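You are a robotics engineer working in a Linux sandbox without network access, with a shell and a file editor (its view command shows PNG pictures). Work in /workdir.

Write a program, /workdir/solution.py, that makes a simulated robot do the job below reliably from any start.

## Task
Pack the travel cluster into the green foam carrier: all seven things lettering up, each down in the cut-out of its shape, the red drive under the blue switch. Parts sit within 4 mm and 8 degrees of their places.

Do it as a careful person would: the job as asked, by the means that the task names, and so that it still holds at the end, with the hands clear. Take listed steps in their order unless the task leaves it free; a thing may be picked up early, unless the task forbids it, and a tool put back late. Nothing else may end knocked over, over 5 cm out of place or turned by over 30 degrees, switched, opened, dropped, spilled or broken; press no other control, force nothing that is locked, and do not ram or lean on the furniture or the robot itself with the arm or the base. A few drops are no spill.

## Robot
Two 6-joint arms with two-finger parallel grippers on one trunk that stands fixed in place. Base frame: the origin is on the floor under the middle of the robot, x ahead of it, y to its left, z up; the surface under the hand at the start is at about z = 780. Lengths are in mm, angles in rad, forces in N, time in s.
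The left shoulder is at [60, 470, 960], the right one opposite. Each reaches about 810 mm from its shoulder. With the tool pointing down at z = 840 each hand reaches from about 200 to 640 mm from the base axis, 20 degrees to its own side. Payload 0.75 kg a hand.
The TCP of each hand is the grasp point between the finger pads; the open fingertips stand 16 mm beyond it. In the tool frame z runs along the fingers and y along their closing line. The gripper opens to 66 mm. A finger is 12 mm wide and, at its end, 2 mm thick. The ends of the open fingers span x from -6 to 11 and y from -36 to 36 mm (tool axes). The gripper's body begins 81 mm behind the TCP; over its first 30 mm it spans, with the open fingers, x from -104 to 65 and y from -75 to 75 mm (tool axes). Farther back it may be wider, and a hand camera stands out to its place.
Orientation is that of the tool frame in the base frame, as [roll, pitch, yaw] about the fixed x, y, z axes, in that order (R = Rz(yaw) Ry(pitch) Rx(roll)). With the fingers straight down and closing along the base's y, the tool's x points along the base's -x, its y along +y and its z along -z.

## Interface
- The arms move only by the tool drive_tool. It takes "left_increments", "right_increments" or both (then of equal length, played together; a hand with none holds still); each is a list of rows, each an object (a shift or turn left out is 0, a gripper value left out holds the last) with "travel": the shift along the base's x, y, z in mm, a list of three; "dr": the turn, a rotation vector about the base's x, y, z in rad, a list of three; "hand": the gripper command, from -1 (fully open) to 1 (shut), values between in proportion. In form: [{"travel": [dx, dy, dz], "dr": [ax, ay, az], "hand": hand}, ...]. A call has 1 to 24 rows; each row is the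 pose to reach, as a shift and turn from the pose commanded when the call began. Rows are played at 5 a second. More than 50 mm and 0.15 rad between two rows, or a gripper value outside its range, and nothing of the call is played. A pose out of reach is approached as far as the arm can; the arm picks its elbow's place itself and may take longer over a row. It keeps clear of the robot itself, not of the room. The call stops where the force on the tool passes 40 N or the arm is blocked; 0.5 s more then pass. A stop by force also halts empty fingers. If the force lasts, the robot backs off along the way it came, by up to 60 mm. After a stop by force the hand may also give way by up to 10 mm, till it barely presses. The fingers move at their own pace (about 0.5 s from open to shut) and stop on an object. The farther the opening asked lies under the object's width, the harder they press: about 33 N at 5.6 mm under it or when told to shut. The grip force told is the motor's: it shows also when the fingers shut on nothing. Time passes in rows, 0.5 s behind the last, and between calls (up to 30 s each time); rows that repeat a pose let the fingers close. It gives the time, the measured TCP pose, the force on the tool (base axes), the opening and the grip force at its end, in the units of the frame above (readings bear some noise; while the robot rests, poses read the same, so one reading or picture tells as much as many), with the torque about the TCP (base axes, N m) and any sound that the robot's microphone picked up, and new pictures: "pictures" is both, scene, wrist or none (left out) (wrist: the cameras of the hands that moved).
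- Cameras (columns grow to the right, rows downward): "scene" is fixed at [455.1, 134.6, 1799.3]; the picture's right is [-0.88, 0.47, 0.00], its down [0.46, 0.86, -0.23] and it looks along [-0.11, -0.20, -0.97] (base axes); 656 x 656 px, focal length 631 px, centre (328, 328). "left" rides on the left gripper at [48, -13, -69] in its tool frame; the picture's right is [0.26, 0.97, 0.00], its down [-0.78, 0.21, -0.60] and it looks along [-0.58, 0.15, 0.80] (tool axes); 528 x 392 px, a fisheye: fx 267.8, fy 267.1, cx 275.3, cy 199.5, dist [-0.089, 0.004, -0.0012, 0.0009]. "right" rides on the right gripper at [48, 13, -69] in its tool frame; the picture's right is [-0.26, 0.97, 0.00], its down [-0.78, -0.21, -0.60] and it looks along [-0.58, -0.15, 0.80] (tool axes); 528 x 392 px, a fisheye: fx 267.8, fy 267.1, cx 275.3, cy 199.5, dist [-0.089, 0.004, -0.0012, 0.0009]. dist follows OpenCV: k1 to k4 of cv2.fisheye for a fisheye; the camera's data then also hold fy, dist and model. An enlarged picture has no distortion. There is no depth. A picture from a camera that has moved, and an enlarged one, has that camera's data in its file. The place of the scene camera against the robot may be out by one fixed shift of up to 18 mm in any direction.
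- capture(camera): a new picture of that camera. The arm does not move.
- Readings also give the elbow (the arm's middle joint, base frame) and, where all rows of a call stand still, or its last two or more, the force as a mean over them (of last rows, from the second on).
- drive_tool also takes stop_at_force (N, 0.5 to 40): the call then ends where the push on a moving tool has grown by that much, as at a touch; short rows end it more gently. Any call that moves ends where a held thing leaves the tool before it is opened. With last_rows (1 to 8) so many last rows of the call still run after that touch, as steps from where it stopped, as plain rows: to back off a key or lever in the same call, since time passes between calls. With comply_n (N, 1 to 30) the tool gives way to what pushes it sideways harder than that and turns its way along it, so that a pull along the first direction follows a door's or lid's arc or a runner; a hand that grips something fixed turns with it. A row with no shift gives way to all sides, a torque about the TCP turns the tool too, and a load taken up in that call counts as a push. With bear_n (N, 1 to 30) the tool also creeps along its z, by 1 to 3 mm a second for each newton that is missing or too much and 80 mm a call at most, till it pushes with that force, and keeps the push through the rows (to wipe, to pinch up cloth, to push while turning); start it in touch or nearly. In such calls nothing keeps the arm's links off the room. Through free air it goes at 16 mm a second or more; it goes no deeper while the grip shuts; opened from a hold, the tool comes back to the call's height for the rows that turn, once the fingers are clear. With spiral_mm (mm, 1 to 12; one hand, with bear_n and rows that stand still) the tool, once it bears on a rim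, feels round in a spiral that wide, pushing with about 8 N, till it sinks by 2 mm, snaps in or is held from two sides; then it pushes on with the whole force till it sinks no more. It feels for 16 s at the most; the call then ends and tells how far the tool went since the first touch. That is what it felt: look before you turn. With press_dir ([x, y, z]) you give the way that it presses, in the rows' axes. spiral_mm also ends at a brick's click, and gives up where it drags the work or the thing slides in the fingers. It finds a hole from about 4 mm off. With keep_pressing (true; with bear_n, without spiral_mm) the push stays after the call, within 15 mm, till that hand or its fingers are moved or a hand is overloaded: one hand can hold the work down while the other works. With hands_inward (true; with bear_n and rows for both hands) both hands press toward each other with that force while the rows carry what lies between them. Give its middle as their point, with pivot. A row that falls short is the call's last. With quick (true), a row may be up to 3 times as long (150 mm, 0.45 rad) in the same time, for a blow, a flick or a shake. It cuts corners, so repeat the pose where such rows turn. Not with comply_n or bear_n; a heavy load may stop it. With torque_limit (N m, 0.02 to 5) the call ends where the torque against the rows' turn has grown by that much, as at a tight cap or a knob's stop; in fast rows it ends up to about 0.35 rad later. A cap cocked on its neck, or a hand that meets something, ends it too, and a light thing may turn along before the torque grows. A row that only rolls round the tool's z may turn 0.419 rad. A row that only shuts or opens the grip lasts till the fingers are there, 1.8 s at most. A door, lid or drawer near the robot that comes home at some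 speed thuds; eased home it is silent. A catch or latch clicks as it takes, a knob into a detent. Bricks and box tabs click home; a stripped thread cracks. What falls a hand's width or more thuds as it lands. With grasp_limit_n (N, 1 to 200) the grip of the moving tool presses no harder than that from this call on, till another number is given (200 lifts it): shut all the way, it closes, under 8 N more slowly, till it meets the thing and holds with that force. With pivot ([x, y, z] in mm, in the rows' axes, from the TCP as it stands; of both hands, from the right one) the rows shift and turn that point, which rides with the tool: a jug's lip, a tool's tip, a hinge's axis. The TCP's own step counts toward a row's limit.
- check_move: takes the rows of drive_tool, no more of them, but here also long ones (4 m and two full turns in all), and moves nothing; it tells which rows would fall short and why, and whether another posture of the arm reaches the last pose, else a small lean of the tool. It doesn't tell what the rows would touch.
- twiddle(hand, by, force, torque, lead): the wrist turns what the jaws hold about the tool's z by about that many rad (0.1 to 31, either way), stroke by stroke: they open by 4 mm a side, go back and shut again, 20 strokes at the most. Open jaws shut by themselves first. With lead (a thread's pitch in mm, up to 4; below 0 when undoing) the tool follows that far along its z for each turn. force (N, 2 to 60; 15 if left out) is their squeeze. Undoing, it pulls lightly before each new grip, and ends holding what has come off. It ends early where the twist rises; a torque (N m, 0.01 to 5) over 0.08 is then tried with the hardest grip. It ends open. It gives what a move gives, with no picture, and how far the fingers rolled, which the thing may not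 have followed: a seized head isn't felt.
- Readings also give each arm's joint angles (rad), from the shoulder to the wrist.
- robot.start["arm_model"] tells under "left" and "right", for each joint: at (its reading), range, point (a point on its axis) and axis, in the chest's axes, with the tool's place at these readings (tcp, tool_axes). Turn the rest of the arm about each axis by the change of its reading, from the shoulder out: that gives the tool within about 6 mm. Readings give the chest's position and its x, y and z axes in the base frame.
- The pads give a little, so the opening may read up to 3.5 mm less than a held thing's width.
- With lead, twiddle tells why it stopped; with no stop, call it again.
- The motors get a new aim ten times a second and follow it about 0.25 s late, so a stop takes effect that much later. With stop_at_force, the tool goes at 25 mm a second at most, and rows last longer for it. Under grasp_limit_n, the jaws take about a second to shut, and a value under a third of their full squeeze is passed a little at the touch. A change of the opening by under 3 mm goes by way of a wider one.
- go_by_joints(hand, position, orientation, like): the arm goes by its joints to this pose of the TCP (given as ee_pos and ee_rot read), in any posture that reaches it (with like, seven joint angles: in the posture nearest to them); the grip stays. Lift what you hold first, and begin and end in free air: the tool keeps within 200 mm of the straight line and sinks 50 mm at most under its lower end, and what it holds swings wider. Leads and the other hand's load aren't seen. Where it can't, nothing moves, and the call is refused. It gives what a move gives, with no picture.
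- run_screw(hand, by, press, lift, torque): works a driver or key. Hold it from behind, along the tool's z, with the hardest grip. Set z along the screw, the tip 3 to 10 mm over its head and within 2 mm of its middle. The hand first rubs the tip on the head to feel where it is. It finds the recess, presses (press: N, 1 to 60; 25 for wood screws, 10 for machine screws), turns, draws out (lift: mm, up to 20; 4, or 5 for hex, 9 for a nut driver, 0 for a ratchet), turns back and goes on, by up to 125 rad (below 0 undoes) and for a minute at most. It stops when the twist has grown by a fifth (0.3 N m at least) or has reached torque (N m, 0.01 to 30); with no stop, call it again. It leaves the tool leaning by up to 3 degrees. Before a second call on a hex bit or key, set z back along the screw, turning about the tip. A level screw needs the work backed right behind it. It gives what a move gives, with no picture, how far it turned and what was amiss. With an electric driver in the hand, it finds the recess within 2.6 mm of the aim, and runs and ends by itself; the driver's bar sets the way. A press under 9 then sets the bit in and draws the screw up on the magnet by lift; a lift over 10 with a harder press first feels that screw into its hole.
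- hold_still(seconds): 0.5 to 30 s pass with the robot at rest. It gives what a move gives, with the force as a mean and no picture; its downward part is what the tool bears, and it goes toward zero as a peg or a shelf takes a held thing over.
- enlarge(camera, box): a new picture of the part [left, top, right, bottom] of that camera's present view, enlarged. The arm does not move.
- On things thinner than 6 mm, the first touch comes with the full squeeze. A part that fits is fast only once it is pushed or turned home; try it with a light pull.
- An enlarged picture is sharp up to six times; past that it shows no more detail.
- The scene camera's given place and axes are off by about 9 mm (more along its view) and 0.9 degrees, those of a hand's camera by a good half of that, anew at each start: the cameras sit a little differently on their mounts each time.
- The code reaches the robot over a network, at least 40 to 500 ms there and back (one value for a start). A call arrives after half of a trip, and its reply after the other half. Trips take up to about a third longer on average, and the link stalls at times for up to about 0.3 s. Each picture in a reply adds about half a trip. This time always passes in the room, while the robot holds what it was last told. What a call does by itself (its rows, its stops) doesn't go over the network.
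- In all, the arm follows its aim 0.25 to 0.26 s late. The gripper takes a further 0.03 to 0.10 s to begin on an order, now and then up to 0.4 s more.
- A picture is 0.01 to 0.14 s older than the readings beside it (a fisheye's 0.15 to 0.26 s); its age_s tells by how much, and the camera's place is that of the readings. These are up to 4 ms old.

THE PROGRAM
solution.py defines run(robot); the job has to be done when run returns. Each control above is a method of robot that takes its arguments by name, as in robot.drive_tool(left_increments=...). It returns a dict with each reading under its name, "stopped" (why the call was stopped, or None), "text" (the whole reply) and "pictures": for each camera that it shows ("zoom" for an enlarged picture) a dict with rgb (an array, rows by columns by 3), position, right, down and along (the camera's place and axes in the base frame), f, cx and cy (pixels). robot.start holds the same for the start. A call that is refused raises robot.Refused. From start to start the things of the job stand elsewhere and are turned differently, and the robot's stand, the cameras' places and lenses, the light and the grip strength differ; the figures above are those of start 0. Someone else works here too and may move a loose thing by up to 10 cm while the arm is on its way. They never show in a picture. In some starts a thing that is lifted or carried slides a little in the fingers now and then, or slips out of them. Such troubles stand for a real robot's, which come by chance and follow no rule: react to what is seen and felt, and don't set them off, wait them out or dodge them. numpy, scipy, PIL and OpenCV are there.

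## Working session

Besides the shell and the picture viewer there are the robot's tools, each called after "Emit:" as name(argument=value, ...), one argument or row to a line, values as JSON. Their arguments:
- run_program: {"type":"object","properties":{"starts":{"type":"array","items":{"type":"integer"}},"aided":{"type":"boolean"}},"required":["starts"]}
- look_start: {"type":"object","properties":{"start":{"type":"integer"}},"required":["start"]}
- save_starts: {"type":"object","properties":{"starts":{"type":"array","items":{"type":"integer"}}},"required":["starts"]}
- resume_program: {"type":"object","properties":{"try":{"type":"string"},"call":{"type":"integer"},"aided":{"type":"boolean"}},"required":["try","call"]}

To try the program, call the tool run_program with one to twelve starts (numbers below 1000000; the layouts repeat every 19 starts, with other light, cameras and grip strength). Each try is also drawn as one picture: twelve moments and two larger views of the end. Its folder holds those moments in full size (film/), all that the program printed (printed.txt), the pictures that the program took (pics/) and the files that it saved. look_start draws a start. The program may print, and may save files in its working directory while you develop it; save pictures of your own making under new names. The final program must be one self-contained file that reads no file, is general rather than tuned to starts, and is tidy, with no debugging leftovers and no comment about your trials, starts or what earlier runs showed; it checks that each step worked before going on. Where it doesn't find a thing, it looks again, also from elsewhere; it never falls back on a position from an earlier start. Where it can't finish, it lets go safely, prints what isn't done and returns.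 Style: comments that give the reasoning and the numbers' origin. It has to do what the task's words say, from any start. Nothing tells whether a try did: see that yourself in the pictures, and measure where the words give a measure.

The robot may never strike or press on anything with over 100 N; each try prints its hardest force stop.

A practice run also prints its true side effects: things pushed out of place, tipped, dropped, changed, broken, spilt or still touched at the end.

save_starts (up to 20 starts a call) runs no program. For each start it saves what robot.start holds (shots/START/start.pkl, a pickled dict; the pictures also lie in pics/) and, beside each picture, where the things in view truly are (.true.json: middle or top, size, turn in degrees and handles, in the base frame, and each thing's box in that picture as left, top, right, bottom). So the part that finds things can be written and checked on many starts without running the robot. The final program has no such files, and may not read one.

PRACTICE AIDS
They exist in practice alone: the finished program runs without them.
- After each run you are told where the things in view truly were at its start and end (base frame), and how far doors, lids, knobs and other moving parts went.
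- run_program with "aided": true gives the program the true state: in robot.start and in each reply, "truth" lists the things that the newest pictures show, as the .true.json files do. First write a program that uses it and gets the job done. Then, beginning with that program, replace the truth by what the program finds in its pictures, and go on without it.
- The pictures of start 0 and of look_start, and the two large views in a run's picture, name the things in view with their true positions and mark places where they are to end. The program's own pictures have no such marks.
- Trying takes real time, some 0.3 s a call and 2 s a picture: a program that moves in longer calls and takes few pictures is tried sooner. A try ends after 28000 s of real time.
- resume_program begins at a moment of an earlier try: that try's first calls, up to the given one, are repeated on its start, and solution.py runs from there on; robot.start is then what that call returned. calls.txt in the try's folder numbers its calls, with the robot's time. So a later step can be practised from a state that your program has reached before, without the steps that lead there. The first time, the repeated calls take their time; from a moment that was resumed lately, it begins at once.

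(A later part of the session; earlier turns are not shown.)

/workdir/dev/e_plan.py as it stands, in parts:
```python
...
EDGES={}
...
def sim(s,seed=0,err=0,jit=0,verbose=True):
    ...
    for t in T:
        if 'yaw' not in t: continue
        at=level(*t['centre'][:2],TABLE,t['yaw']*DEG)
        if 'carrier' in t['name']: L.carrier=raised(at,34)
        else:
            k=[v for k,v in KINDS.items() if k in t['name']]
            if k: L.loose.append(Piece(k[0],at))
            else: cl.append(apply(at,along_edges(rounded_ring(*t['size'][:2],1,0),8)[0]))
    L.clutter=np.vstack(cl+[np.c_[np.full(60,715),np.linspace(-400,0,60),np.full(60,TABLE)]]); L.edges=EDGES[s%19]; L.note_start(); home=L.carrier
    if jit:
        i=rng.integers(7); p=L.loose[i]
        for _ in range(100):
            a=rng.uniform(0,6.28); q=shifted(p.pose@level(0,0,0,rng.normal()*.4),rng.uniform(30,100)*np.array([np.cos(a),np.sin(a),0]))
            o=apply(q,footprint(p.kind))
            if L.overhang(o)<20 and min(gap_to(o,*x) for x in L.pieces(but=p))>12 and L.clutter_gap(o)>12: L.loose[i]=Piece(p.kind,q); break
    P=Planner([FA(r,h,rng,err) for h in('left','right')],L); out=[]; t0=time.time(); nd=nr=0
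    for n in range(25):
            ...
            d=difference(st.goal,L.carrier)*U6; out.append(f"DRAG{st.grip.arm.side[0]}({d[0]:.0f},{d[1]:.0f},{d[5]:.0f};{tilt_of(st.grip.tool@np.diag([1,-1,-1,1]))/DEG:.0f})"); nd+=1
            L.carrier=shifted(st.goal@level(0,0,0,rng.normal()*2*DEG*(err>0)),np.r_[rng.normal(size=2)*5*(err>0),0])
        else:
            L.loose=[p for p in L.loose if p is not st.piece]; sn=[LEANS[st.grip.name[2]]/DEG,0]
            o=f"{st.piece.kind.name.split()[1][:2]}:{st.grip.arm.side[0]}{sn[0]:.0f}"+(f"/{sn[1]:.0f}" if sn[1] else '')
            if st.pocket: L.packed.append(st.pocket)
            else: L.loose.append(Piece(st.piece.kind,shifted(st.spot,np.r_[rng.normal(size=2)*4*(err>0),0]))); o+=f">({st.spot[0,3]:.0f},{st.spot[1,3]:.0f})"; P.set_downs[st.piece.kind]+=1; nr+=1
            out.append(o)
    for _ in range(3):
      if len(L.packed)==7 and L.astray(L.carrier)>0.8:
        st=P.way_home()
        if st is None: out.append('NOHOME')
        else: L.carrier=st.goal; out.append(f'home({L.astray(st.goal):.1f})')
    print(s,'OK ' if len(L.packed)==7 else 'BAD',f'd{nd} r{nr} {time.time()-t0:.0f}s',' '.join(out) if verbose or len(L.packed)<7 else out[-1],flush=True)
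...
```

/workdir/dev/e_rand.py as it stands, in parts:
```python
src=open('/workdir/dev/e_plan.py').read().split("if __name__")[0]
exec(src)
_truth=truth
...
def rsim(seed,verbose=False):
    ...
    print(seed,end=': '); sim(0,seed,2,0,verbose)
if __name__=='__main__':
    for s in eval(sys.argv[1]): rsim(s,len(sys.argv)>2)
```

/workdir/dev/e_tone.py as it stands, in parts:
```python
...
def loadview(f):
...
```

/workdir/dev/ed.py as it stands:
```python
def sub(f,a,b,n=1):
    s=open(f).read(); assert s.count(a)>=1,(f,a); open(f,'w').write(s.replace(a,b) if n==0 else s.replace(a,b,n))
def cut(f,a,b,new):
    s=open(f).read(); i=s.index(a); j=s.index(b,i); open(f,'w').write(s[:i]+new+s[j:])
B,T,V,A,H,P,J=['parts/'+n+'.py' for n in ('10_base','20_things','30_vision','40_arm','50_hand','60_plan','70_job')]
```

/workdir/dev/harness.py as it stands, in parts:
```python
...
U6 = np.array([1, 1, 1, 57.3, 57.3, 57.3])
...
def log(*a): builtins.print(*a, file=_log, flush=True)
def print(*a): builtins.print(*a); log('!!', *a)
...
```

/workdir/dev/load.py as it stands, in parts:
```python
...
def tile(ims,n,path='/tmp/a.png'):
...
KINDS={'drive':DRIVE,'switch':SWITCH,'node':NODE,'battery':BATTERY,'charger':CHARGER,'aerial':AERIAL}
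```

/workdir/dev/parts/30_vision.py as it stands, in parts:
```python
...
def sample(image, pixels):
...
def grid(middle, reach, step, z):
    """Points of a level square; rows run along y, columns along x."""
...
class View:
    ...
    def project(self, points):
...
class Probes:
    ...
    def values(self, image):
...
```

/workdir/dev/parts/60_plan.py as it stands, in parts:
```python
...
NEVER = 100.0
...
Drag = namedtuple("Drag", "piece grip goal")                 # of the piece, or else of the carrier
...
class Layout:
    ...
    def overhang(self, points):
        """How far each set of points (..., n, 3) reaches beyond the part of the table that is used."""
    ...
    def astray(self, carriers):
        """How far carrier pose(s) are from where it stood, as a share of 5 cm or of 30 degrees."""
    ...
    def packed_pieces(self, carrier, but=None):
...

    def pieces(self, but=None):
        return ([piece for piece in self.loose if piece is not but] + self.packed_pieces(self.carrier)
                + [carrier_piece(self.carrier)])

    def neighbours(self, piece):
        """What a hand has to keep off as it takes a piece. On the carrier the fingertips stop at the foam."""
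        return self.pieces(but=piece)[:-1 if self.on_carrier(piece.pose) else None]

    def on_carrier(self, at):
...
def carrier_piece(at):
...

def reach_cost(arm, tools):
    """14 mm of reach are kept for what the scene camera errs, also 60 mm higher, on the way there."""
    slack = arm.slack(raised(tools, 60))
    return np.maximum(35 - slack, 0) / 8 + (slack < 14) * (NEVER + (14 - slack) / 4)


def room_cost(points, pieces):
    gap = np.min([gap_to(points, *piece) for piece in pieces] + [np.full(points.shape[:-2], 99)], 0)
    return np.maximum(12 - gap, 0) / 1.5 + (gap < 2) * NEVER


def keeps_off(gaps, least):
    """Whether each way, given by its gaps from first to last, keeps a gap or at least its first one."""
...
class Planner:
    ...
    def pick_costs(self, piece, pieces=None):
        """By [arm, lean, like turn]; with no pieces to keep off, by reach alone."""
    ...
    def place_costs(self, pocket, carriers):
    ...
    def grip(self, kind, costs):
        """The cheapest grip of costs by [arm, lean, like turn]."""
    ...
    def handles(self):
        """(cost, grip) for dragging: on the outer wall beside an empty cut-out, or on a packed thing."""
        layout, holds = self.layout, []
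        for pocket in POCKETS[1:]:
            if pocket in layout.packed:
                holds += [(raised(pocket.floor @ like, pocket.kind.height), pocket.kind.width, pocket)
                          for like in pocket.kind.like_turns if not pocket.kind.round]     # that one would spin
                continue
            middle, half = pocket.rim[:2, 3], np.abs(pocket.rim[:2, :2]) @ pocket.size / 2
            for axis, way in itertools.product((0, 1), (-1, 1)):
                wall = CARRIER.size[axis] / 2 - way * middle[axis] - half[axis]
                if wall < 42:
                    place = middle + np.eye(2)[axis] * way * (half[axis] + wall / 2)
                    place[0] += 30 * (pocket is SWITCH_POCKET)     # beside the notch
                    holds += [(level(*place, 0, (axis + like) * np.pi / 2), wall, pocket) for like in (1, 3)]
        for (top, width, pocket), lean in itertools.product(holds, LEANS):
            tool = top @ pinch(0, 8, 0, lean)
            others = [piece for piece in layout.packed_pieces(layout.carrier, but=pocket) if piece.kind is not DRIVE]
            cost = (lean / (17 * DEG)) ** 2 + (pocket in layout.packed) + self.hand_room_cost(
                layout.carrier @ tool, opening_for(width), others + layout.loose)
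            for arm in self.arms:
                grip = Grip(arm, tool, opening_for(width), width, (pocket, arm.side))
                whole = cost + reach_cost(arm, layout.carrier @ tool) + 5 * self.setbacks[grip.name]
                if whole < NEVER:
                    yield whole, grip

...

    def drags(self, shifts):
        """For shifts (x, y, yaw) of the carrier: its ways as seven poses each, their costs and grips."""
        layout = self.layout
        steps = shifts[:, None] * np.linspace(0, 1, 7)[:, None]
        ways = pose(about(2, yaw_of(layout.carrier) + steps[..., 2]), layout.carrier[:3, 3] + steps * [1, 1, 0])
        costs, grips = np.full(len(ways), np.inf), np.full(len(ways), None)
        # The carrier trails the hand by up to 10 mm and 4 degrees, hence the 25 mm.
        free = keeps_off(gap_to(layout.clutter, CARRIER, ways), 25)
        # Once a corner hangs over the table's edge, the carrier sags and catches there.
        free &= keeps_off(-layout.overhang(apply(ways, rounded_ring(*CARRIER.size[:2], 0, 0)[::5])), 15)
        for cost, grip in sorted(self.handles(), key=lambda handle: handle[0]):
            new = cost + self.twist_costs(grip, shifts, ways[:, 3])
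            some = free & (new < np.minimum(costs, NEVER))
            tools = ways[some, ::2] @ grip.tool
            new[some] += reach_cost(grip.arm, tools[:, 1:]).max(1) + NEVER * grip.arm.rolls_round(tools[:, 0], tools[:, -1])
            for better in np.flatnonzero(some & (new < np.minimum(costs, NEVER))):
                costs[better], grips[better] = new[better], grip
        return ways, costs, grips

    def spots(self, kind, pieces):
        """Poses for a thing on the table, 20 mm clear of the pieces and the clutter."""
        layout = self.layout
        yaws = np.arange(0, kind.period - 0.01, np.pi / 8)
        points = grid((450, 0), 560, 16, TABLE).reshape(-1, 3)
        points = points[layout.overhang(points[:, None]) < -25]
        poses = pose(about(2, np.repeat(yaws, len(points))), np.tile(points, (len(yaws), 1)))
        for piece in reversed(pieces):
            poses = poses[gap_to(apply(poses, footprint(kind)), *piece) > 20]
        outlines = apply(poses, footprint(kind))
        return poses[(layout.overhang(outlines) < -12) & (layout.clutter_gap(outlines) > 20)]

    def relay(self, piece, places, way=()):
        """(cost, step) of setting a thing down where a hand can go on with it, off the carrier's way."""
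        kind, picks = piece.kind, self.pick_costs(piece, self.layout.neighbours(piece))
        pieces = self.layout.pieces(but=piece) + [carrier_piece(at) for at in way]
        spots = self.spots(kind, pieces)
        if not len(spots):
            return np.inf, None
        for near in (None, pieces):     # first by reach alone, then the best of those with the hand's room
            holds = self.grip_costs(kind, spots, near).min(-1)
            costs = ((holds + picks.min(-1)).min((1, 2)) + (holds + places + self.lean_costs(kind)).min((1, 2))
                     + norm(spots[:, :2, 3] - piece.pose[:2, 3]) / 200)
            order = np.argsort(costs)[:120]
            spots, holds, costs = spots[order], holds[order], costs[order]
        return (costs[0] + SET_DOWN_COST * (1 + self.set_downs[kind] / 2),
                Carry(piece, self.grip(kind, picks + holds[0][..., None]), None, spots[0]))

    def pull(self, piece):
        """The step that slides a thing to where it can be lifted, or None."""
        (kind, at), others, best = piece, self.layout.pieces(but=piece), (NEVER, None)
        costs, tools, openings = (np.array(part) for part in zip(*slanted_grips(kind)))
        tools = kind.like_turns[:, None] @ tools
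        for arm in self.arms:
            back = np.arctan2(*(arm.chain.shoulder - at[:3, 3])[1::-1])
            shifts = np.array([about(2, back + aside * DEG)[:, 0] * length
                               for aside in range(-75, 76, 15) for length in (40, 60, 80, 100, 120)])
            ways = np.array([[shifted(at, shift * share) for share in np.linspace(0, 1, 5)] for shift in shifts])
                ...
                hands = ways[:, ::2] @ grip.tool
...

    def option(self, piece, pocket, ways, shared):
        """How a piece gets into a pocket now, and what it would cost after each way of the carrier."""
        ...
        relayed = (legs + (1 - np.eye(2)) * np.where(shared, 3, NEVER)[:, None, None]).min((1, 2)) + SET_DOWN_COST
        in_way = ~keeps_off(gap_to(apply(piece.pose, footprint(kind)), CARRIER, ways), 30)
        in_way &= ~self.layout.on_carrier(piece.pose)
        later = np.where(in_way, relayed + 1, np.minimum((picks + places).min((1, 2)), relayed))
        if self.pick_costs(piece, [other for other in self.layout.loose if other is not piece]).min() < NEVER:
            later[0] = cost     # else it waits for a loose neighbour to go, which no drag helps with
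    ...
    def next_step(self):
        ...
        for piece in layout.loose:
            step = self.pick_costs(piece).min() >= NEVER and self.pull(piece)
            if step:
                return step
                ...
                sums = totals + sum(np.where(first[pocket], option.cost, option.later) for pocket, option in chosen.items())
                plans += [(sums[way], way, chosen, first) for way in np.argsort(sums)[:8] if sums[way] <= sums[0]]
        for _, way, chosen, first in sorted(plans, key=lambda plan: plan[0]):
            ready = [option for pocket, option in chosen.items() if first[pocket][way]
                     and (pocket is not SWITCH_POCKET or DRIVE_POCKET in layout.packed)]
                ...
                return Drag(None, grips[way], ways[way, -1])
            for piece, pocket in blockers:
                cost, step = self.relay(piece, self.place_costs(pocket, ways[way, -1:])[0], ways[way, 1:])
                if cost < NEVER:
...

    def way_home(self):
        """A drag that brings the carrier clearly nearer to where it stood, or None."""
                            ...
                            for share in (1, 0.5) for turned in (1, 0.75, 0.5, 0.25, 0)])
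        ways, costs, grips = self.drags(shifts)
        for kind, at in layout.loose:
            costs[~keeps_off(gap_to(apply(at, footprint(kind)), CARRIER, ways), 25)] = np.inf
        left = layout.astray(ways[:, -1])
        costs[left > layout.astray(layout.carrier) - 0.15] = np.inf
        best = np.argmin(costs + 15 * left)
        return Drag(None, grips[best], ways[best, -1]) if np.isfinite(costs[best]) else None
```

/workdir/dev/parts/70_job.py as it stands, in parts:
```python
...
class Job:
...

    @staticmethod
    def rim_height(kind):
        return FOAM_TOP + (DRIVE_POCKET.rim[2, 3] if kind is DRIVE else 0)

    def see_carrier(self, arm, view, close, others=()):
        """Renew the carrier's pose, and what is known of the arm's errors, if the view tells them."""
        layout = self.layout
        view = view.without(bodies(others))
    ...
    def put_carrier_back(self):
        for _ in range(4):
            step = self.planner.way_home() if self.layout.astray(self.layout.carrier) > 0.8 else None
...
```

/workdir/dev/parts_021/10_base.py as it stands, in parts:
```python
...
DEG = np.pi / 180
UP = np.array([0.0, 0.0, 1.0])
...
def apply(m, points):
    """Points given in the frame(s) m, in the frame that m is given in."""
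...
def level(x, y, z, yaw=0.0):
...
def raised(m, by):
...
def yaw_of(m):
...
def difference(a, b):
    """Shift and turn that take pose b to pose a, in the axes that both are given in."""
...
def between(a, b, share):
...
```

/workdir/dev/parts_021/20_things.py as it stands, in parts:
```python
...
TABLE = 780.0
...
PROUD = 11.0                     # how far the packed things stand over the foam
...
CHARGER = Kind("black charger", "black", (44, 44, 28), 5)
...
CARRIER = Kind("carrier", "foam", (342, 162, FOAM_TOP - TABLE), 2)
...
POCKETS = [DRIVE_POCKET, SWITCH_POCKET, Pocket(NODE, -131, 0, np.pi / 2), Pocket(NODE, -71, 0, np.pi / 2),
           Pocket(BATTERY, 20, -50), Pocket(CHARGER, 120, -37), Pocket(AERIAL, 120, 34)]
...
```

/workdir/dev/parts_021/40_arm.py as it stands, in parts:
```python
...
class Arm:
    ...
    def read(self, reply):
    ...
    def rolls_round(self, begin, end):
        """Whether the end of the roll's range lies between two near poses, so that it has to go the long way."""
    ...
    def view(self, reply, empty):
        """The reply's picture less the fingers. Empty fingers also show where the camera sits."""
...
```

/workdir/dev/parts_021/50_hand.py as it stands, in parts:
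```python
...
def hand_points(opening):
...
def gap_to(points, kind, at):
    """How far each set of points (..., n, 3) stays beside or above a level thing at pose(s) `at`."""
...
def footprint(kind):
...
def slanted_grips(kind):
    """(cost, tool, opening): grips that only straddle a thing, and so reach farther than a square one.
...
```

```bash
cd /workdir/dev; cat > /tmp/e.py <<'E'
exec(open('/workdir/dev/ed.py').read())
sub(P,'''        spots = self.spots(kind, pieces)
        if not len(spots):''','''        spots = self.spots(kind, pieces)
        if len(way):
            spots = spots[keeps_off(gap_to(apply(spots, footprint(kind))[:, None], CARRIER, way), 38)]
        if not len(spots):''')
sub(P,'''ways[way, -1:])[0], ways[way, 1:])''','''ways[way, -1:])[0], ways[way])''')
sub('e_plan.py','''out.append('NOHOME')''','''out.append(f'NOHOME{(difference(L.home,L.carrier)*U6)[[0,1,5]].round()} home{L.home[:2,3].round()}{yaw_of(L.home)/DEG:.0f}'); break''')
sub('e_plan.py','for _ in range(3):','for _ in range(4):')
E
python3 /tmp/e.py; (python3 e_rand.py "[74,32,34,77]" v > /tmp/p1.txt 2>&1 &  python3 e_rand.py "[84,86,101,107]" v > /tmp/p2.txt 2>&1; wait); cat /tmp/p1.txt /tmp/p2.txt
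```

```text
74: 0 OK  d2 r5 22s no:r0>(402,-256) ba:r-10>(546,-320) ae:r0>(546,-384) DRAGr(-80,-160,-30;20) no:r0 ba:r-10 DRAGr(0,-60,0;0) dr:r-10 ch:r-20 ae:r-26 sw:l0>(386,16) sw:r-10 no:l-20>(386,-32) no:r0 home(1.1) home(0.0)
32: 0 OK  d1 r2 12s PULLr[-72. -35.][20. -6. 20.] no:r0 dr:r0>(434,-304) DRAGr(-80,-140,-45;0) no:r0 ba:r0 dr:r-10 ch:r-20 ae:r-26 sw:l0>(338,48) sw:r-10 home(1.7) NOHOME[83. 12. 12.] home[582. -15.]37
34: 0 OK  d1 r5 13s dr:r0>(386,-368) no:r0>(562,-416) ch:r0>(386,-464) DRAGr(-60,-140,-45;10) ae:r0 no:r0 dr:r-10 ba:r-10 ch:r-20 no:l0>(386,48) no:r-10 sw:l-20>(386,64) sw:r-20 home(1.2) home(1.0) NOHOME[26.  6. 25.] home[555. -27.]147
77: 0 OK  d1 r2 11s no:r0 ba:r-10 no:l0>(354,48) no:r10 DRAGr(-40,-80,-15;10) dr:r0 ch:r-10 ae:r-20 sw:l10>(370,32) sw:r-10 home(0.8) NOHOME[40.  0.  5.] home[542. -99.]-8
84: 0 OK  d3 r5 13s PULLr[-35. -19.][10. -0. 20.] ae:r-10 ch:r-26 ba:r0>(322,-112) ba:l-20 dr:r0>(434,-256) no:r10>(562,-336) DRAGr(20,-100,-45;33) no:r10 dr:r-10 DRAGr(-40,-20,0;0) DRAGr(0,-20,-0;0) sw:l-10>(338,64) sw:r-10 no:l0>(338,48) no:r10 home(1.4) home(1.2) home(1.0) NOHOME[ 0. 20. 28.] home[491.   8.]166
86: 0 OK  d1 r3 13s no:r0 dr:r-26 no:l0>(354,0) no:r0 DRAGr(-120,-40,45;0) ba:r0 ae:r-10 ch:r-20 sw:l0>(338,128) sw:l0>(338,128) sw:r-26 home(0.9) NOHOME[ 20.   0. -23.] home[550. -88.]35
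101: 0 OK  d1 r2 11s no:r0 no:l0>(338,48) no:r-10 DRAGr(-60,-120,-30;10) dr:r0 ch:r0 ba:r0 ae:r-10 sw:l0>(338,16) sw:r0 home(1.0) NOHOME[48.  2.  0.] home[553. -92.]-8
107: 0 OK  d4 r6 16s ae:r-26 ch:r0>(338,-32) ch:l-10 ba:r0>(370,-64) ba:l-20 sw:l-10>(338,-48) no:l-10>(578,224) no:r-20>(562,-176) DRAGl(-80,100,-45;0) no:l-10 DRAGl(20,-60,0;0) no:r-20 DRAGl(0,20,-0;0) DRAGl(20,0,0;0) dr:r-20>(338,64) dr:l0 sw:l-10 home(0.9) NOHOME[20. 20. 21.] home[535.  33.]153
```

```bash
cd /workdir/dev; cat > /tmp/e.py <<'E'
exec(open('/workdir/dev/ed.py').read())
sub(P,'''                holds += [(raised(pocket.floor @ like, pocket.kind.height), pocket.kind.width, pocket)
                          for like in pocket.kind.like_turns if not pocket.kind.round]     # that one would spin
''','''                kind, end = pocket.kind, (pocket.kind.length // 2 - 18) * (pocket.kind is not CHARGER)
                holds += [(pocket.floor @ like @ level(along, 0, kind.height), kind.width, pocket)
                          for like in kind.like_turns for along in {-end, 0, end} if not kind.round]     # that would spin
''')
E
cp parts/60_plan.py /tmp/60_before.py; python3 /tmp/e.py; (python3 e_rand.py "[74,32,34,77]" v > /tmp/p1.txt 2>&1 &  python3 e_rand.py "[84,86,101,107]" v > /tmp/p2.txt 2>&1; wait); cat /tmp/p1.txt /tmp/p2.txt | sed 's/ .*sw:/ .. /'
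```

```text
74: .. r-10 no:l-20>(386,-32) no:r0 home(0.6)
32: .. r-10 home(1.7) NOHOME[83. 12. 12.] home[582. -15.]37
34: .. r-20 home(1.0) NOHOME[32. 12. 23.] home[555. -27.]147
77: .. r-10 home(0.8) NOHOME[40.  0.  5.] home[542. -99.]-8
84: .. r-10 no:l0>(338,48) no:r10 home(1.3) home(1.0) NOHOME[  0. -20.  28.] home[491.   8.]166
86: .. r-26 home(0.9) NOHOME[ 20.   0. -23.] home[550. -88.]35
101: .. r0 home(1.0) NOHOME[48.  2.  0.] home[553. -92.]-8
107: .. l-10 home(0.8) NOHOME[20.  0. 21.] home[535.  33.]153
```

```bash
cd /workdir/dev; cp /tmp/60_before.py parts/60_plan.py; cat > /tmp/e.py <<'E'
exec(open('/workdir/dev/ed.py').read())
cut(P,'def reach_cost(','def room_cost(','''def reach_cost(arm, tools, spare=14):
    """Some reach is kept for what the scene camera errs, also 60 mm higher, on the way there."""
    slack = arm.slack(raised(tools, 60))
    return np.maximum(35 - slack, 0) / 8 + (slack < spare) * (NEVER + (spare - slack) / 4)


''')
sub(P,'def drags(self, shifts):','def drags(self, shifts, spare=14):')
sub(P,'''            new[some] += reach_cost(grip.arm, tools[:, 1:]).max(1) + NEVER * grip.arm.rolls_round(tools[:, 0], tools[:, -1])
''','''            new[some] += reach_cost(grip.arm, tools[:, 1:], spare).max(1)
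            new[some] += NEVER * grip.arm.rolls_round(tools[:, 0], tools[:, -1])
''')
sub(P,'''        ways, costs, grips = self.drags(shifts)
        for kind, at''','''        ways, costs, grips = self.drags(shifts, spare=0)     # it does no harm if this one ends short
        for kind, at''')
E
python3 /tmp/e.py; (python3 e_rand.py "[74,32,34,77]" v > /tmp/p1.txt 2>&1 &  python3 e_rand.py "[84,86,101,107]" v > /tmp/p2.txt 2>&1; wait); cat /tmp/p1.txt /tmp/p2.txt | sed 's/ .*sw:/ .. /'; (timeout 450 python3 e_rand.py "range(120,170)" > /tmp/p1.txt 2>&1 &  timeout 450 python3 e_rand.py "range(170,220)" > /tmp/p2.txt 2>&1; wait); cat /tmp/p1.txt /tmp/p2.txt | wc -l; grep -h BAD /tmp/p1.txt /tmp/p2.txt | sed 's/np.float64//g;s/array//g';  cat /tmp/p1.txt /tmp/p2.txt | grep -E "NOHOME|home\((1|2)| d[3-9]|Error"
```

```text
74: .. r-10 no:l-20>(386,-32) no:r0 home(0.9) home(0.0)
32: .. r-10 home(1.7) NOHOME[83. 12. 12.] home[582. -15.]37
34: .. r-20 home(1.0) NOHOME[32. 12. 23.] home[555. -27.]147
77: .. r-10 home(0.8) NOHOME[40.  0.  5.] home[542. -99.]-8
84: .. r-10 no:l0>(338,48) no:r10 home(1.3) home(1.0) home(0.4)
86: .. r-26 home(0.9) NOHOME[ 20.   0. -23.] home[550. -88.]35
101: .. r0 home(1.0) NOHOME[48.  2.  0.] home[553. -92.]-8
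107: .. l-10 home(0.9) NOHOME[20. 20. 21.] home[535.  33.]153
93
128: 0 BAD d1 r0 16s no:l0 ch:r0 ba:r-10 DRAGl(-20,-60,0;0) dr:r-10 no:r-20 sw:l-26 STUCK [('yellow aerial', ([621., -25.]), 94, (113.0), (113.0))][431. -18.]
144: 0 BAD d0 r4 20s ch:r-10 ae:r-10 no:r-26>(370,128) no:l10>(338,32) no:l0>(338,208) no:l0>(338,96) STUCK [('blue switch', ([506., 224.]), -48, (0.0), (0.0)), ('red drive', ([ 529., -327.]), -3, (0.0), (0.0)), ('orange battery', ([ 590., -149.]), -99, (4.0), (4.0)), ('white node', ([335., 209.]), 68, (0.0), (0.0)), ('white node', ([339., 100.]), 90, (0.0), (0.0))][558.   3.]
125: 0 OK  d1 r4 12s NOHOME[ 20. -20. -21.] home[569. -44.]-150
136: 0 OK  d1 r6 19s NOHOME[40.  0. 18.] home[605. -41.]-57
189: 0 OK  d1 r3 11s NOHOME[60. 20. 11.] home[578. -50.]11
```

```bash
cd /workdir/dev; cat > /tmp/d.py <<'E'
src=open('/workdir/dev/e_rand.py').read().split("if __name__=='__main__':\n    for s in eval(sys.argv[1]): rsim")[0].replace('exec(src)','exec(src.replace("if st is None: out.append(\'STUCK","if st is None: dbg(P,L); out.append(\'STUCK"))')
exec(src)
IM=[]
def draw(L):
    im=np.full((600,1200,3),255,np.uint8); f=lambda p:np.int32(np.c_[p[:,1]+600,p[:,0]-200])
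    for k,a in L.pieces(): cv2.polylines(im,[f(apply(a,footprint(k)))],True,(0,0,0),1)
    for p in POCKETS: cv2.polylines(im,[f(apply(L.carrier@p.rim,footprint(p.kind)))],True,(0,160,0),1)
    for x,y in f(L.clutter): cv2.circle(im,(x,y),2,(255,0,0))
    g=grid((450,0),700,4,TABLE).reshape(-1,3); o=L.overhang(g[:,None])
    for x,y in f(g[np.abs(o)<2]): cv2.circle(im,(x,y),1,(0,0,255))
    IM.append(cv2.resize(im,None,fx=.7,fy=.7,interpolation=cv2.INTER_AREA)); tile(IM,1)
def dbg(P,L):
    draw(L); print([(round(c,1),g.arm.side,g.name[0].kind.name) for c,g in sorted(P.handles(),key=lambda h:h[0])[:6]])
    piece=L.loose[0]; kind,at=piece; others=L.pieces(but=piece)
    costs, tools, openings = (np.array(part) for part in zip(*slanted_grips(kind)))
    tools = kind.like_turns[:, None] @ tools
    for arm in P.arms:
        print(arm.side,'best slack',arm.slack(raised(at@tools,60)).max())
for s in eval(sys.argv[1]): rsim(s,True)
E
python3 /tmp/d.py "[128,144]" | sed 's/np.float64//g;s/array//g'
```

```text
128: [((0.0), 'right', 'yellow aerial'), ((0.0), 'right', 'yellow aerial'), ((0.3), 'right', 'yellow aerial'), ((0.3), 'right', 'yellow aerial'), ((0.5), 'right', 'yellow aerial'), ((0.9), 'right', 'yellow aerial')]
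left best slack -11.443288834721784
right best slack 38.25773605149732
0 BAD d1 r0 17s no:l0 ch:r0 ba:r-10 DRAGl(-20,-60,0;0) dr:r-10 no:r-20 sw:l-26 STUCK [('yellow aerial', ([621., -25.]), 94, (113.0), (113.0))][431. -18.]
144: [((2.9), 'right', 'black charger'), ((3.0), 'right', 'black charger'), ((3.2), 'right', 'black charger'), ((3.3), 'right', 'black charger'), ((3.7), 'right', 'black charger'), ((4.5), 'right', 'black charger')]
left best slack 102.03832695408079
right best slack -193.7187263046643
0 BAD d0 r4 22s ch:r-10 ae:r-10 no:r-26>(370,128) no:l10>(338,32) no:l0>(338,208) no:l0>(338,96) STUCK [('blue switch', ([506., 224.]), -48, (0.0), (0.0)), ('red drive', ([ 529., -327.]), -3, (0.0), (0.0)), ('orange battery', ([ 590., -149.]), -99, (4.0), (4.0)), ('white node', ([335., 209.]), 68, (0.0), (0.0)), ('white node', ([339., 100.]), 90, (0.0), (0.0))][558.   3.]
```

View /tmp/a.png

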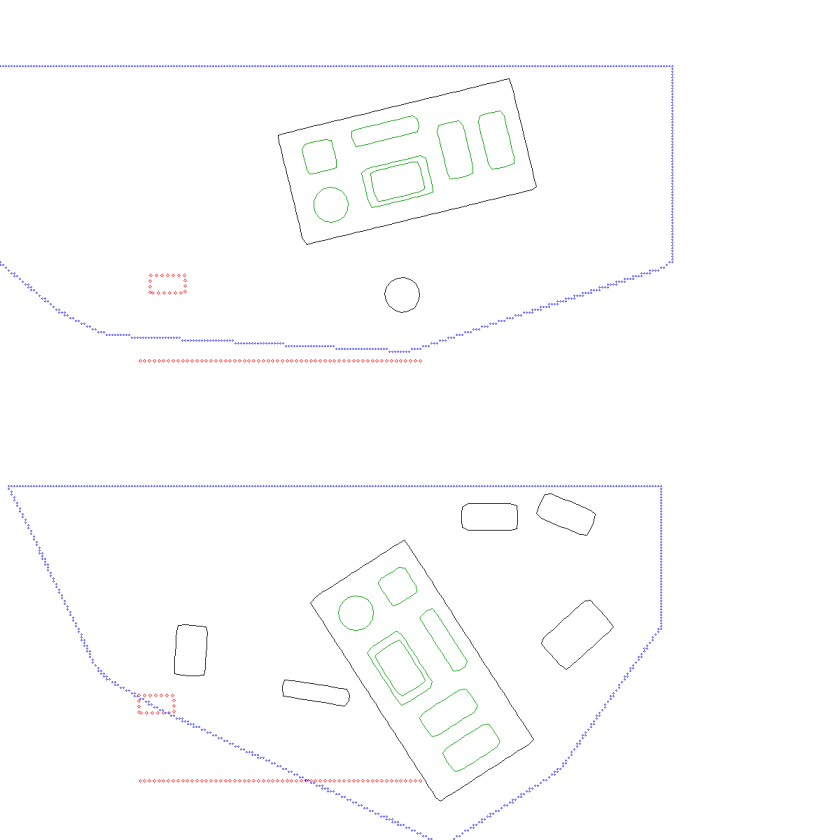

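```bash
cd /workdir/dev; sed -n '/def pull/,$p' parts/60_plan.py | head -5 >/dev/null; cat > /tmp/e.py <<'E'
exec(open('/workdir/dev/ed.py').read())
cut(P,'''    def pull(self, piece):''','''        costs, tools, openings =''','''    def pull(self, piece, others):
        """The step that slides a thing among others to where it can be lifted, or None."""
        (kind, at), best = piece, (NEVER, None)
''')
sub(P,'''    def option(self''','''    def set_free(self, piece, ways, costs, grips):
        """For a thing that no hand can lift: a pull, or else the drag that makes room for one, or None."""
        layout = self.layout
        step = self.pull(piece, layout.pieces(but=piece))
        wanted = step or self.pull(piece, layout.loose_but(piece))
        if step or not wanted:
            return step
        points = np.vstack([footprint(piece.kind), apply(wanted.grip.tool, hand_points(wanted.grip.opening))])
        points = apply(np.array([between(piece.pose, wanted.goal, share) for share in (0, 0.5, 1)]), points)
        # The carrier's pose is that of its top, so this takes it for as high as the things in it.
        clear = gap_to(points.reshape(-1, 3) + UP * (CARRIER.height - PROUD), CARRIER, ways[:, -1]) > 20
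        costs = np.where(clear & self.passes(ways, layout.loose), costs, np.inf)
        best = np.argmin(costs[1:]) + 1
        return Drag(None, grips[best], ways[best, -1]) if costs[best] < NEVER else None

    def option(self''')
sub(P,'''    def spots(self''','''    @staticmethod
    def passes(ways, pieces):
        """Which ways of the carrier keep off these pieces."""
        return np.all([keeps_off(gap_to(apply(at, footprint(kind)), CARRIER, ways), 30) for kind, at in pieces]
                      + [np.ones(len(ways))], 0)

    def spots(self''')
sub(P,'''        in_way = ~keeps_off(gap_to(apply(piece.pose, footprint(kind)), CARRIER, ways), 30)
        in_way &= ~self.layout.on_carrier(piece.pose)
''','''        in_way = ~self.passes(ways, [piece]) & ~self.layout.on_carrier(piece.pose)
''')
sub(P,'''        for kind, at in layout.loose:
            costs[~keeps_off(gap_to(apply(at, footprint(kind)), CARRIER, ways), 25)] = np.inf
        left = layout.astray(ways[:, -1])
        costs[left > layout.astray(layout.carrier) - 0.15] = np.inf
''','''        left = layout.astray(ways[:, -1])
        costs[~self.passes(ways, layout.loose) | (left > layout.astray(layout.carrier) - 0.15)] = np.inf
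''')
sub(P,'''[other for other in self.layout.loose if other is not piece]).min()''','''self.layout.loose_but(piece)).min()''')
cut(P,'''    def pieces(self, but=None):''','''    def neighbours(''','''    def loose_but(self, piece):
        return [other for other in self.loose if other is not piece]

    def pieces(self, but=None):
        return self.loose_but(but) + self.packed_pieces(self.carrier) + [carrier_piece(self.carrier)]

''')
sub(P,'''and self.pull(piece)
''','''and self.pull(piece, layout.pieces(but=piece))
''')
sub(P,'''for way in np.argsort(sums)[:8] if sums[way] <= sums[0]]
        for _, way, chosen, first in sorted(plans, key=lambda plan: plan[0]):
''','''for way in np.flatnonzero(sums <= sums[0])]
        for rank, (_, way, chosen, first) in enumerate(sorted(plans, key=lambda plan: plan[0])):
''')
cut(P,'''            for piece, pocket in blockers:''','''    def way_home(''','''            for piece, pocket in blockers if rank < 12 else []:
                places = np.minimum(self.place_costs(pocket, ways[way, -1:])[0], 20)     # a second drag may follow
                cost, step = self.relay(piece, places, ways[way])
                if cost < NEVER:
                    return step
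        return next(filter(None, (self.set_free(piece, ways, totals, grips) for piece in layout.loose
                                  if self.pick_costs(piece, layout.neighbours(piece)).min() >= NEVER)), None)

''')
E
python3 /tmp/e.py; python3 /tmp/d.py "[128,144]" | sed 's/np.float64//g;s/array//g'
```

```text
128: [((0.0), 'right', 'yellow aerial'), ((0.0), 'right', 'yellow aerial'), ((0.3), 'right', 'yellow aerial'), ((0.3), 'right', 'yellow aerial'), ((0.5), 'right', 'yellow aerial'), ((0.9), 'right', 'yellow aerial')]
left best slack -11.443288834721784
right best slack 38.25773605149732
0 BAD d1 r0 16s no:l0 ch:r0 ba:r-10 DRAGl(-20,-60,0;0) dr:r-10 no:r-20 sw:l-26 STUCK [('yellow aerial', ([621., -25.]), 94, (113.0), (113.0))][431. -18.]
144: 0 OK  d1 r3 10s ch:r-10 ae:r-10 sw:l0>(514,224) no:r-26>(370,128) DRAGr(-100,-60,30;20) dr:r0 no:l-20 no:l-20 ba:r-26 sw:l0>(338,48) sw:r-10 home(0.4)
```

```bash
cd /workdir/dev; cat >> /tmp/d.py <<'E'
E
sed -i 's/^    for arm in P.arms:$/    w=P.pull(piece,[]); print("wanted",w and (difference(w.goal,piece.pose)[:2],w.grip.name[1:]))\n    for arm in P.arms:/' /tmp/d.py; cat > /tmp/d2.py <<'E'
s=open('/tmp/d.py').read().replace("for s in eval(sys.argv[1])","""
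_sf=Planner.set_free
def sf(self,piece,ways,costs,grips):
    w=self.pull(piece,[])
    points = np.vstack([footprint(piece.kind), apply(w.grip.tool, hand_points(w.grip.opening))])
    points = apply(np.array([between(piece.pose, w.goal, share) for share in (0, 0.5, 1)]), points)
    g=gap_to(points.reshape(-1, 3) + UP * (CARRIER.height - PROUD), CARRIER, ways[:, -1]); print(len(ways),g[0],g.max(),costs[g.argmax()],(difference(ways[g.argmax(),-1],ways[0,0])*U6).round())
    return _sf(self,piece,ways,costs,grips)
Planner.set_free=sf
for s in eval(sys.argv[1])""")
exec(s)
E
python3 /tmp/d2.py "[128]" | sed 's/np.float64//g;s/array//g'
```

```text
Traceback (most recent call last):
  File "/tmp/d2.py", line 11, in <module>
    exec(s)
    ~~~~^^^
  File "<string>", line 1
    src=open('/workdir/dev/e_rand.py').read().split("if __name__=='__main__':\n    
                                                    ^
SyntaxError: unterminated string literal (detected at line 1)
```

```bash
cd /workdir/dev; sed -i 's/replace("for s in eval(sys.argv\[1\])","""/replace("\\nfor s in eval(sys.argv[1])","""/' /tmp/d2.py; python3 /tmp/d2.py "[128]" | sed 's/np.float64//g;s/array//g'
```

```text
128: 173 -2.0 1.3603937447441012 16.400830254424537 [-20. 160.   0.   0.   0. -15.]
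[((0.0), 'right', 'yellow aerial'), ((0.0), 'right', 'yellow aerial'), ((0.3), 'right', 'yellow aerial'), ((0.3), 'right', 'yellow aerial'), ((0.5), 'right', 'yellow aerial'), ((0.9), 'right', 'yellow aerial')]
wanted (([-110.13,  -47.65]), ('right', np.int64(5), np.int64(820)))
left best slack -11.443288834721784
right best slack 38.25773605149732
0 BAD d1 r0 17s no:l0 ch:r0 ba:r-10 DRAGl(-20,-60,0;0) dr:r-10 no:r-20 sw:l-26 STUCK [('yellow aerial', ([621., -25.]), 94, (113.0), (113.0))][431. -18.]
```

```bash
cd /workdir/dev; cat > /tmp/e.py <<'E'
exec(open('/workdir/dev/ed.py').read())
cut(P,'''        points = np.vstack([footprint(piece.kind), apply(wanted''','''    def option(''','''        hand = apply(piece.pose @ wanted.grip.tool, hand_points(wanted.grip.opening))
        costs = np.where(self.passes(ways, layout.loose), costs - gap_to(hand, CARRIER, ways[:, -1]) / 2, np.inf)
        for way in np.argsort(costs)[:8]:
            if way and costs[way] < NEVER and self.pull(piece, layout.pieces(piece, ways[way, -1])):
                return Drag(None, grips[way], ways[way, -1])
        return None

''')
cut(P,'''    def pieces(self, but=None):''','''    def neighbours(''','''    def pieces(self, but=None, carrier=None):
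        carrier = self.carrier if carrier is None else carrier
        return self.loose_but(but) + self.packed_pieces(carrier) + [carrier_piece(carrier)]

''')
E
python3 /tmp/e.py;  python3 /tmp/d.py "[128]" | sed 's/np.float64//g;s/array//g';  (timeout 530 python3 e_rand.py "range(220,280)" > /tmp/p1.txt 2>&1 &  timeout 530 python3 e_rand.py "range(280,340)" > /tmp/p2.txt 2>&1; wait); cat /tmp/p1.txt /tmp/p2.txt | wc -l; grep -h BAD /tmp/p1.txt /tmp/p2.txt | sed 's/np.float64//g;s/array//g';  cat /tmp/p1.txt /tmp/p2.txt | grep -E "NOHOME|home\((1|2)| d[3-9]|Error| r[6-9]"
```

```text
128: 0 OK  d2 r0 18s no:l0 ch:r0 ba:r-10 DRAGl(-20,-60,0;0) dr:r-10 no:r-20 sw:l-26 DRAGr(-20,160,-15;10) PULLr[-72. -96.][135.  -0.  38.] ae:r-20 home(0.0)
109
232: 0 OK  d2 r3 14s NOHOME[17. 24. 39.] home[547. -54.]-20
234: 0 OK  d1 r3 12s NOHOME[39.  3. 15.] home[621. 109.]-65
262: 0 OK  d1 r5 15s NOHOME[60. 20. 35.] home[604.  89.]-32
264: 0 OK  d1 r5 14s NOHOME[40.  0. 45.] home[593. -62.]-24
266: 0 OK  d1 r2 12s NOHOME[ 40. -10.   7.] home[573.  95.]-9
334: 0 OK  d2 r3 10s NOHOME[  8. -18. -23.] home[549. -58.]29
```

```bash
cd /workdir/dev; python3 - <<'E'
exec(open('/workdir/dev/ed.py').read())
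sub('e_plan.py',"np.c_[np.full(60,715),np.linspace(-400,0,60),np.full(60,TABLE)]","np.c_[np.full(60,472+EDGES[s%19][2,2]),np.linspace(-900,-500,60)-EDGES[s%19][0,2],np.full(60,TABLE)]")
E
(python3 e_rand.py "[232,234,262,264,266,334,32]" v > /tmp/p1.txt 2>&1 &  python3 e_rand.py "[34,77,86,101,107,125,136,189]" v > /tmp/p2.txt 2>&1; wait); cat /tmp/p1.txt /tmp/p2.txt | sed -E 's/ [a-z]{2}:[lr][^ ]*( [-0-9]+\))?//g'
```

```text
232: 0 OK  d2 r3 17s DRAGr(0,-120,0;10) DRAGr(-20,100,-45;0) home(1.1) home(0.8)
234: 0 OK  d1 r3 15s DRAGl(-160,-80,-30;26) home(0.0)
262: 0 OK  d1 r5 18s DRAGl(-120,-140,-45;10) home(0.4)
264: 0 OK  d1 r5 17s DRAGr(-80,-160,-45;20) home(0.0)
266: 0 OK  d1 r2 14s DRAGl(-80,-140,-30;33) home(1.0) home(0.7)
334: 0 OK  d2 r3 11s DRAGr(-20,-140,45;0) DRAGr(-80,0,15;0) home(0.6)
32: 0 OK  d1 r2 12s PULLr[-72. -35.][20. -6. 20.] DRAGr(-80,-140,-45;0) home(0.5)
34: 0 OK  d1 r5 14s DRAGr(-60,-140,-45;10) home(1.0) home(0.6)
77: 0 OK  d1 r2 12s DRAGr(-40,-80,-15;10) home(0.0)
86: 0 OK  d1 r3 14s DRAGr(-120,-40,45;0) home(0.4)
101: 0 OK  d1 r2 10s DRAGr(-60,-120,-30;10) home(0.0)
107: 0 OK  d2 r5 14s DRAGl(-40,-120,-15;10) DRAGr(0,120,-30;10) home(1.3) home(0.5)
125: 0 OK  d1 r4 13s DRAGr(-80,-160,45;10) home(0.0)
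136: 0 OK  d2 r4 15s DRAGl(-100,0,-45;33) DRAGr(-40,-120,15;10) home(0.5)
189: 0 OK  d1 r3 12s DRAGr(-80,-120,-45;10) home(0.0)
```

```bash
cd /workdir/runs; for f in 0{16,17,18,19,20,21,22}_*/log.txt; do awk -v f=$f '/^==/{s=$0} /^    go/{g=$0} /left the tool|slipped out|sit well/{split(s,a," from"); split(g,b,"miss"); print f, a[1], "|", substr($0,1,62), "| last", b[1]}' $f; done | sed 's/log.txt//;s/stopped: stopped//;s/  */ /g' | cut -c1-170
```

```text
017_start40/ == pack white node | !! the right arm was in row 9 (right hand): t | last go right [ 310. -126.8 826.6] 
018_start43/ == pack yellow aerial | !! the right arm was in row 8 (right hand): t | last go right [ 408.4 -373.9 826.4] 
019_start61/ == pack orange battery | !! the right arm was in row 1 (right hand): t | last go right [ 467.4 -272.1 828.3] 
019_start61/ == pack orange battery | !! the right arm was in row 21 (right hand): | last go right [ 464.9 -273.4 826.2] 
019_start68/ == pack blue switch | !! the right arm was in row 3 (right hand): t | last go right [363.6 85.6 805.3] 
019_start70/ == pack orange battery | !! the right arm was in row 9 (right hand): t | last go right [ 551.3 -193.4 830.3] 
020_start71/ == pack white node | !! the right arm was in row 8 (right hand): t | last go right [388.2 25. 833. ] 
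020_start71/ == drag carrier [ 99. 170.3 -24.2] left lean -33 t=720 cpu=38 mem=194 | !! the left arm was in row 11 (left hand): th | last go left [363.6 -80.5 830.9] 
020_start80/ == pack white node | !! the right arm was in row 9 (right hand): t | last go right [ 578.2 -175.6 826.6] 
020_start80/ == pack orange battery | !! the left arm was in row 9 (left hand): the | last go left [337.7 48. 833.2] 
020_start80/ == pack red drive | !! the red drive doesn't sit well in the fingers | last go left [356.3 -86.6 848.7] 
020_start83/ == pack white node | !! the left arm was in row 8 (left hand): the | last go left [375.8 310.5 828.5] 
020_start83/ == pack white node | !! the white node doesn't sit well in the fingers | last go left [327.7 306.6 858.6] 
021_start102/ == pack white node | !! the left arm was in row 4 (left hand): the | last go left [408.1 145.2 846. ] 
022_start90/ == pack yellow aerial | !! the right arm was in row 3 (right hand): t | last go right [ 425.3 -380.2 805.7] 
022_start90/ == pack white node | !! the left arm was in row 9 (left hand): the | last go left [442.6 255. 829.6] 
```

```bash
cd /workdir/dev; cat > e_letter.py <<'E'
exec(open('e_tone.py').read().split("if __name__")[0])
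byname={k.name:k for k in KINDS.values()}
def contrast(view,kind,at):
    points = grid((0, 0), kind.length / 2, 0.5, kind.height).reshape(-1, 3)
    points = points[gap_to(points[:, None] * [1, 1, 0], kind, np.eye(4)) < -3.5]
    px=view.project(apply(at, points))[None]
    grey = np.sqrt(view.light.mean(2))
    detail = cv2.GaussianBlur(grey, (0, 0), 1) - cv2.GaussianBlur(grey, (0, 0), 3)
    ok=sample(view.clear,px)[0]>.99
    if ok.mean()<.3: return None
    d=np.abs(sample(detail,px)[0][ok]); return np.percentile(d,90),np.percentile(d,20),ok.mean()
res={}; ims={}
for run in sorted(glob.glob('../runs/02[012]_*')):
    lines=open(run+'/log.txt').read().split('\n')
    for i,l in enumerate(lines):
        if l.startswith('== pack') or l.startswith('== relay'):
            w=[x for x in lines[i+1:i+8] if ' W ' in x][:2]
            for j,x in enumerate(w):
                n=int(x.split('#')[1].split()[0]); v,fits=loadview(f'{run}/dbg/{n:03d}.pkl')
                name,_,_,_,clear,r=fits[0]
                if not name or r[1]<.7: continue
                v.clear=np.unpackbits(clear)[:v.clear.size].reshape(v.clear.shape).astype(np.float32)
                c=contrast(v,byname[name],r[0])
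                if c: res.setdefault((name,j),[]).append((*c,run[-10:],n))
for k,v in sorted(res.items()):
    a=np.array([x[:3] for x in v]); print(k,len(v),'p90',np.percentile(a[:,0],[0,5,50,100])*100,'p20',np.percentile(a[:,1],[0,50,100])*100,'vis',np.percentile(a[:,2],[0,50]),min(v)[3:])
E
python3 e_letter.py
```

```text
('black charger', 0) 33 p90 [ 7.19  8.19  9.48 11.25] p20 [0.05 0.09 0.15] vis [1. 1.] ('21_start79', 37)
('black charger', 1) 32 p90 [ 6.99  7.88  9.34 11.54] p20 [0.04 0.08 0.15] vis [1. 1.] ('22_start87', 47)
('blue switch', 0) 28 p90 [3.22 3.57 4.31 5.5 ] p20 [0.03 0.06 0.11] vis [1. 1.] ('22_start87', 96)
('blue switch', 1) 27 p90 [2.19 2.71 3.76 4.55] p20 [0.03 0.06 0.11] vis [1. 1.] ('22_start85', 90)
('orange battery', 0) 34 p90 [5.27 5.34 6.7  7.58] p20 [0.09 0.14 0.25] vis [0.95 1.  ] ('20_start71', 44)
('orange battery', 1) 33 p90 [4.46 4.92 6.32 7.36] p20 [0.07 0.12 0.24] vis [1. 1.] ('22_start90', 87)
('red drive', 0) 33 p90 [3.67 4.18 5.12 6.03] p20 [0.04 0.07 0.12] vis [1. 1.] ('21_start79', 84)
('red drive', 1) 33 p90 [4.13 4.32 5.24 6.42] p20 [0.05 0.07 0.12] vis [1. 1.] ('21_start78', 51)
('white node', 0) 63 p90 [ 0.47  8.31 11.05 16.38] p20 [0.05 0.13 0.25] vis [1. 1.] ('20_start83', 9)
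('white node', 1) 61 p90 [ 0.59  8.15 12.69 17.63] p20 [0.07 0.15 0.22] vis [0.44 1.  ] ('20_start83', 10)
('yellow aerial', 0) 30 p90 [2.59 2.82 3.32 4.78] p20 [0.05 0.09 0.16] vis [1. 1.] ('21_start92', 62)
('yellow aerial', 1) 30 p90 [3.11 3.24 4.01 5.37] p20 [0.06 0.1  0.17] vis [1. 1.] ('20_start72', 33)
```

```bash
cd /workdir/dev; grep -nE "^==|^!!|#(9|10|11|12) " ../runs/020_start83/log.txt | cut -c1-170 | head -24; cat >> e_letter.py <<'E'
for k,v in sorted(res.items()): print(k,[(round(float(x[0])*100,1),)+x[3:] for x in sorted(v)[:4]]) if 'node' in k[0] else 0
E
python3 e_letter.py | tail -2; python3 til.py 2 1 ../runs/020_start83/dbg/009.png ../runs/020_start83/dbg/010.png
```

```text
23:== pack white node from [372.8 302.5 779.6] left lean -0 t=37 cpu=5 mem=196
32:!! the left arm was stopped: stopped in row 8 (left hand): the held thing left the tool; the commanded pose is now the measured one
46:== pack white node from [329.9 288.5 779.4] left lean -10 t=73 cpu=8 mem=205
48:      #9 W white node at [334.9 292.9 779.2] yaw 109.9 tilt 0.7 moved [ 2.6 -6.2 -0.2 -0.7 -0.3  0.8] q 1.00 149 n1
50:      #10 W white node at [335.2 293.3 779.6] yaw 109.8 tilt 0.9 moved [ 0.4 -0.7  0.4 -0.8 -0.4 -0.1] q 0.98 146 n1
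54:      #11 W white node at [331.5 296.3 792.2] yaw 110.2 tilt 1.8 moved [ 0.2 -0.1 -6.4 -1.4 -0.8  0.3] q 0.91 106 n1
57:!! the white node doesn't sit well in the fingers
59:      #12 S carrier at [526.4  67.  814. ] yaw -32.7 tilt 0.6 moved [-0.  -0.   0.   0.3 -0.6  0. ] q 1.00 601 n1
60:      #12 S red drive at [ 394.3 -190.9  779.5] yaw 68.0 tilt 0.3 moved [ 0.2 -0.2 -0.5  0.3  0.1  2. ] q 1.00 167 n1
61:      #12 S blue switch at [507.6 311.1 779.3] yaw 107.0 tilt 0.6 moved [ 0.7  0.1 -0.7 -0.5  0.2 -1. ] q 0.88 197 n1
62:      #12 S white node at [ 559.6 -193.3  779.9] yaw 160.9 tilt 0.2 moved [ 0.1  0.9 -0.1 -0.1  0.2 -1.1] q 1.00 176 n1
63:      #12 S white node at [327.4 289.9 779.4] yaw 109.4 tilt 0.3 moved [-0.1  0.1 -0.6  0.   0.3  1.4] q 0.97 171 n1
64:      #12 S white node at [782.3  83.9 779.8] yaw 91.8 tilt 0.1 moved [-1.1  2.7 -0.2 -0.1  0.   1.8] q 0.43 76 n3
65:      #12 S white node at [854.  261.1 780.1] yaw 0.8 tilt 0.0 moved [-8.5 13.6  0.1  0.  -0.   0.8] q 0.23 41 n3
66:      #12 S orange battery at [ 446.7 -405.4  779.4] yaw 125.5 tilt 0.9 moved [-1.6  0.9 -0.6  0.9  0.  -0.5] q 0.97 181 n1
67:      #12 S black charger at [ 355.9 -365.6  779.9] yaw 40.5 tilt 0.1 moved [ 1.2  0.7 -0.1 -0.1  0.  -1.5] q 0.97 142 n1
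68:      #12 S yellow aerial at [ 310.3 -191.3  779.8] yaw 10.8 tilt 0.2 moved [ 0.3 -1.3 -0.2 -0.   0.2 10.8] q 1.00 133 n1
70:== pack white node from [327.4 290.  779.4] left lean 10 t=111 cpu=11 mem=205
122:== relay white node from [ 559.5 -193.3  779.9] to [386. -16.] right lean -10 t=191 cpu=16 mem=205
144:== pack white node from [386. -16. 780.] left lean 10 t=237 cpu=19 mem=205
191:== relay red drive from [ 394.3 -191.   779.5] to [ 402. -224.] right lean -0 t=320 cpu=23 mem=205
210:== drag carrier [-120.  -40.  -45.] left lean -0 t=357 cpu=26 mem=205
230:== pack black charger from [ 355.9 -365.6  779.9] right lean -0 t=399 cpu=28 mem=205
266:!! the black charger is not down in its cut-out
('white node', 0) [(0.5, '20_start83', 9), (0.5, '20_start83', 13), (8.2, '20_start83', 29), (8.3, '20_start74', 20)]
('white node', 1) [(0.6, '20_start83', 10), (0.9, '20_start83', 14), (7.2, '20_start74', 21), (8.2, '20_start71', 58)]
```

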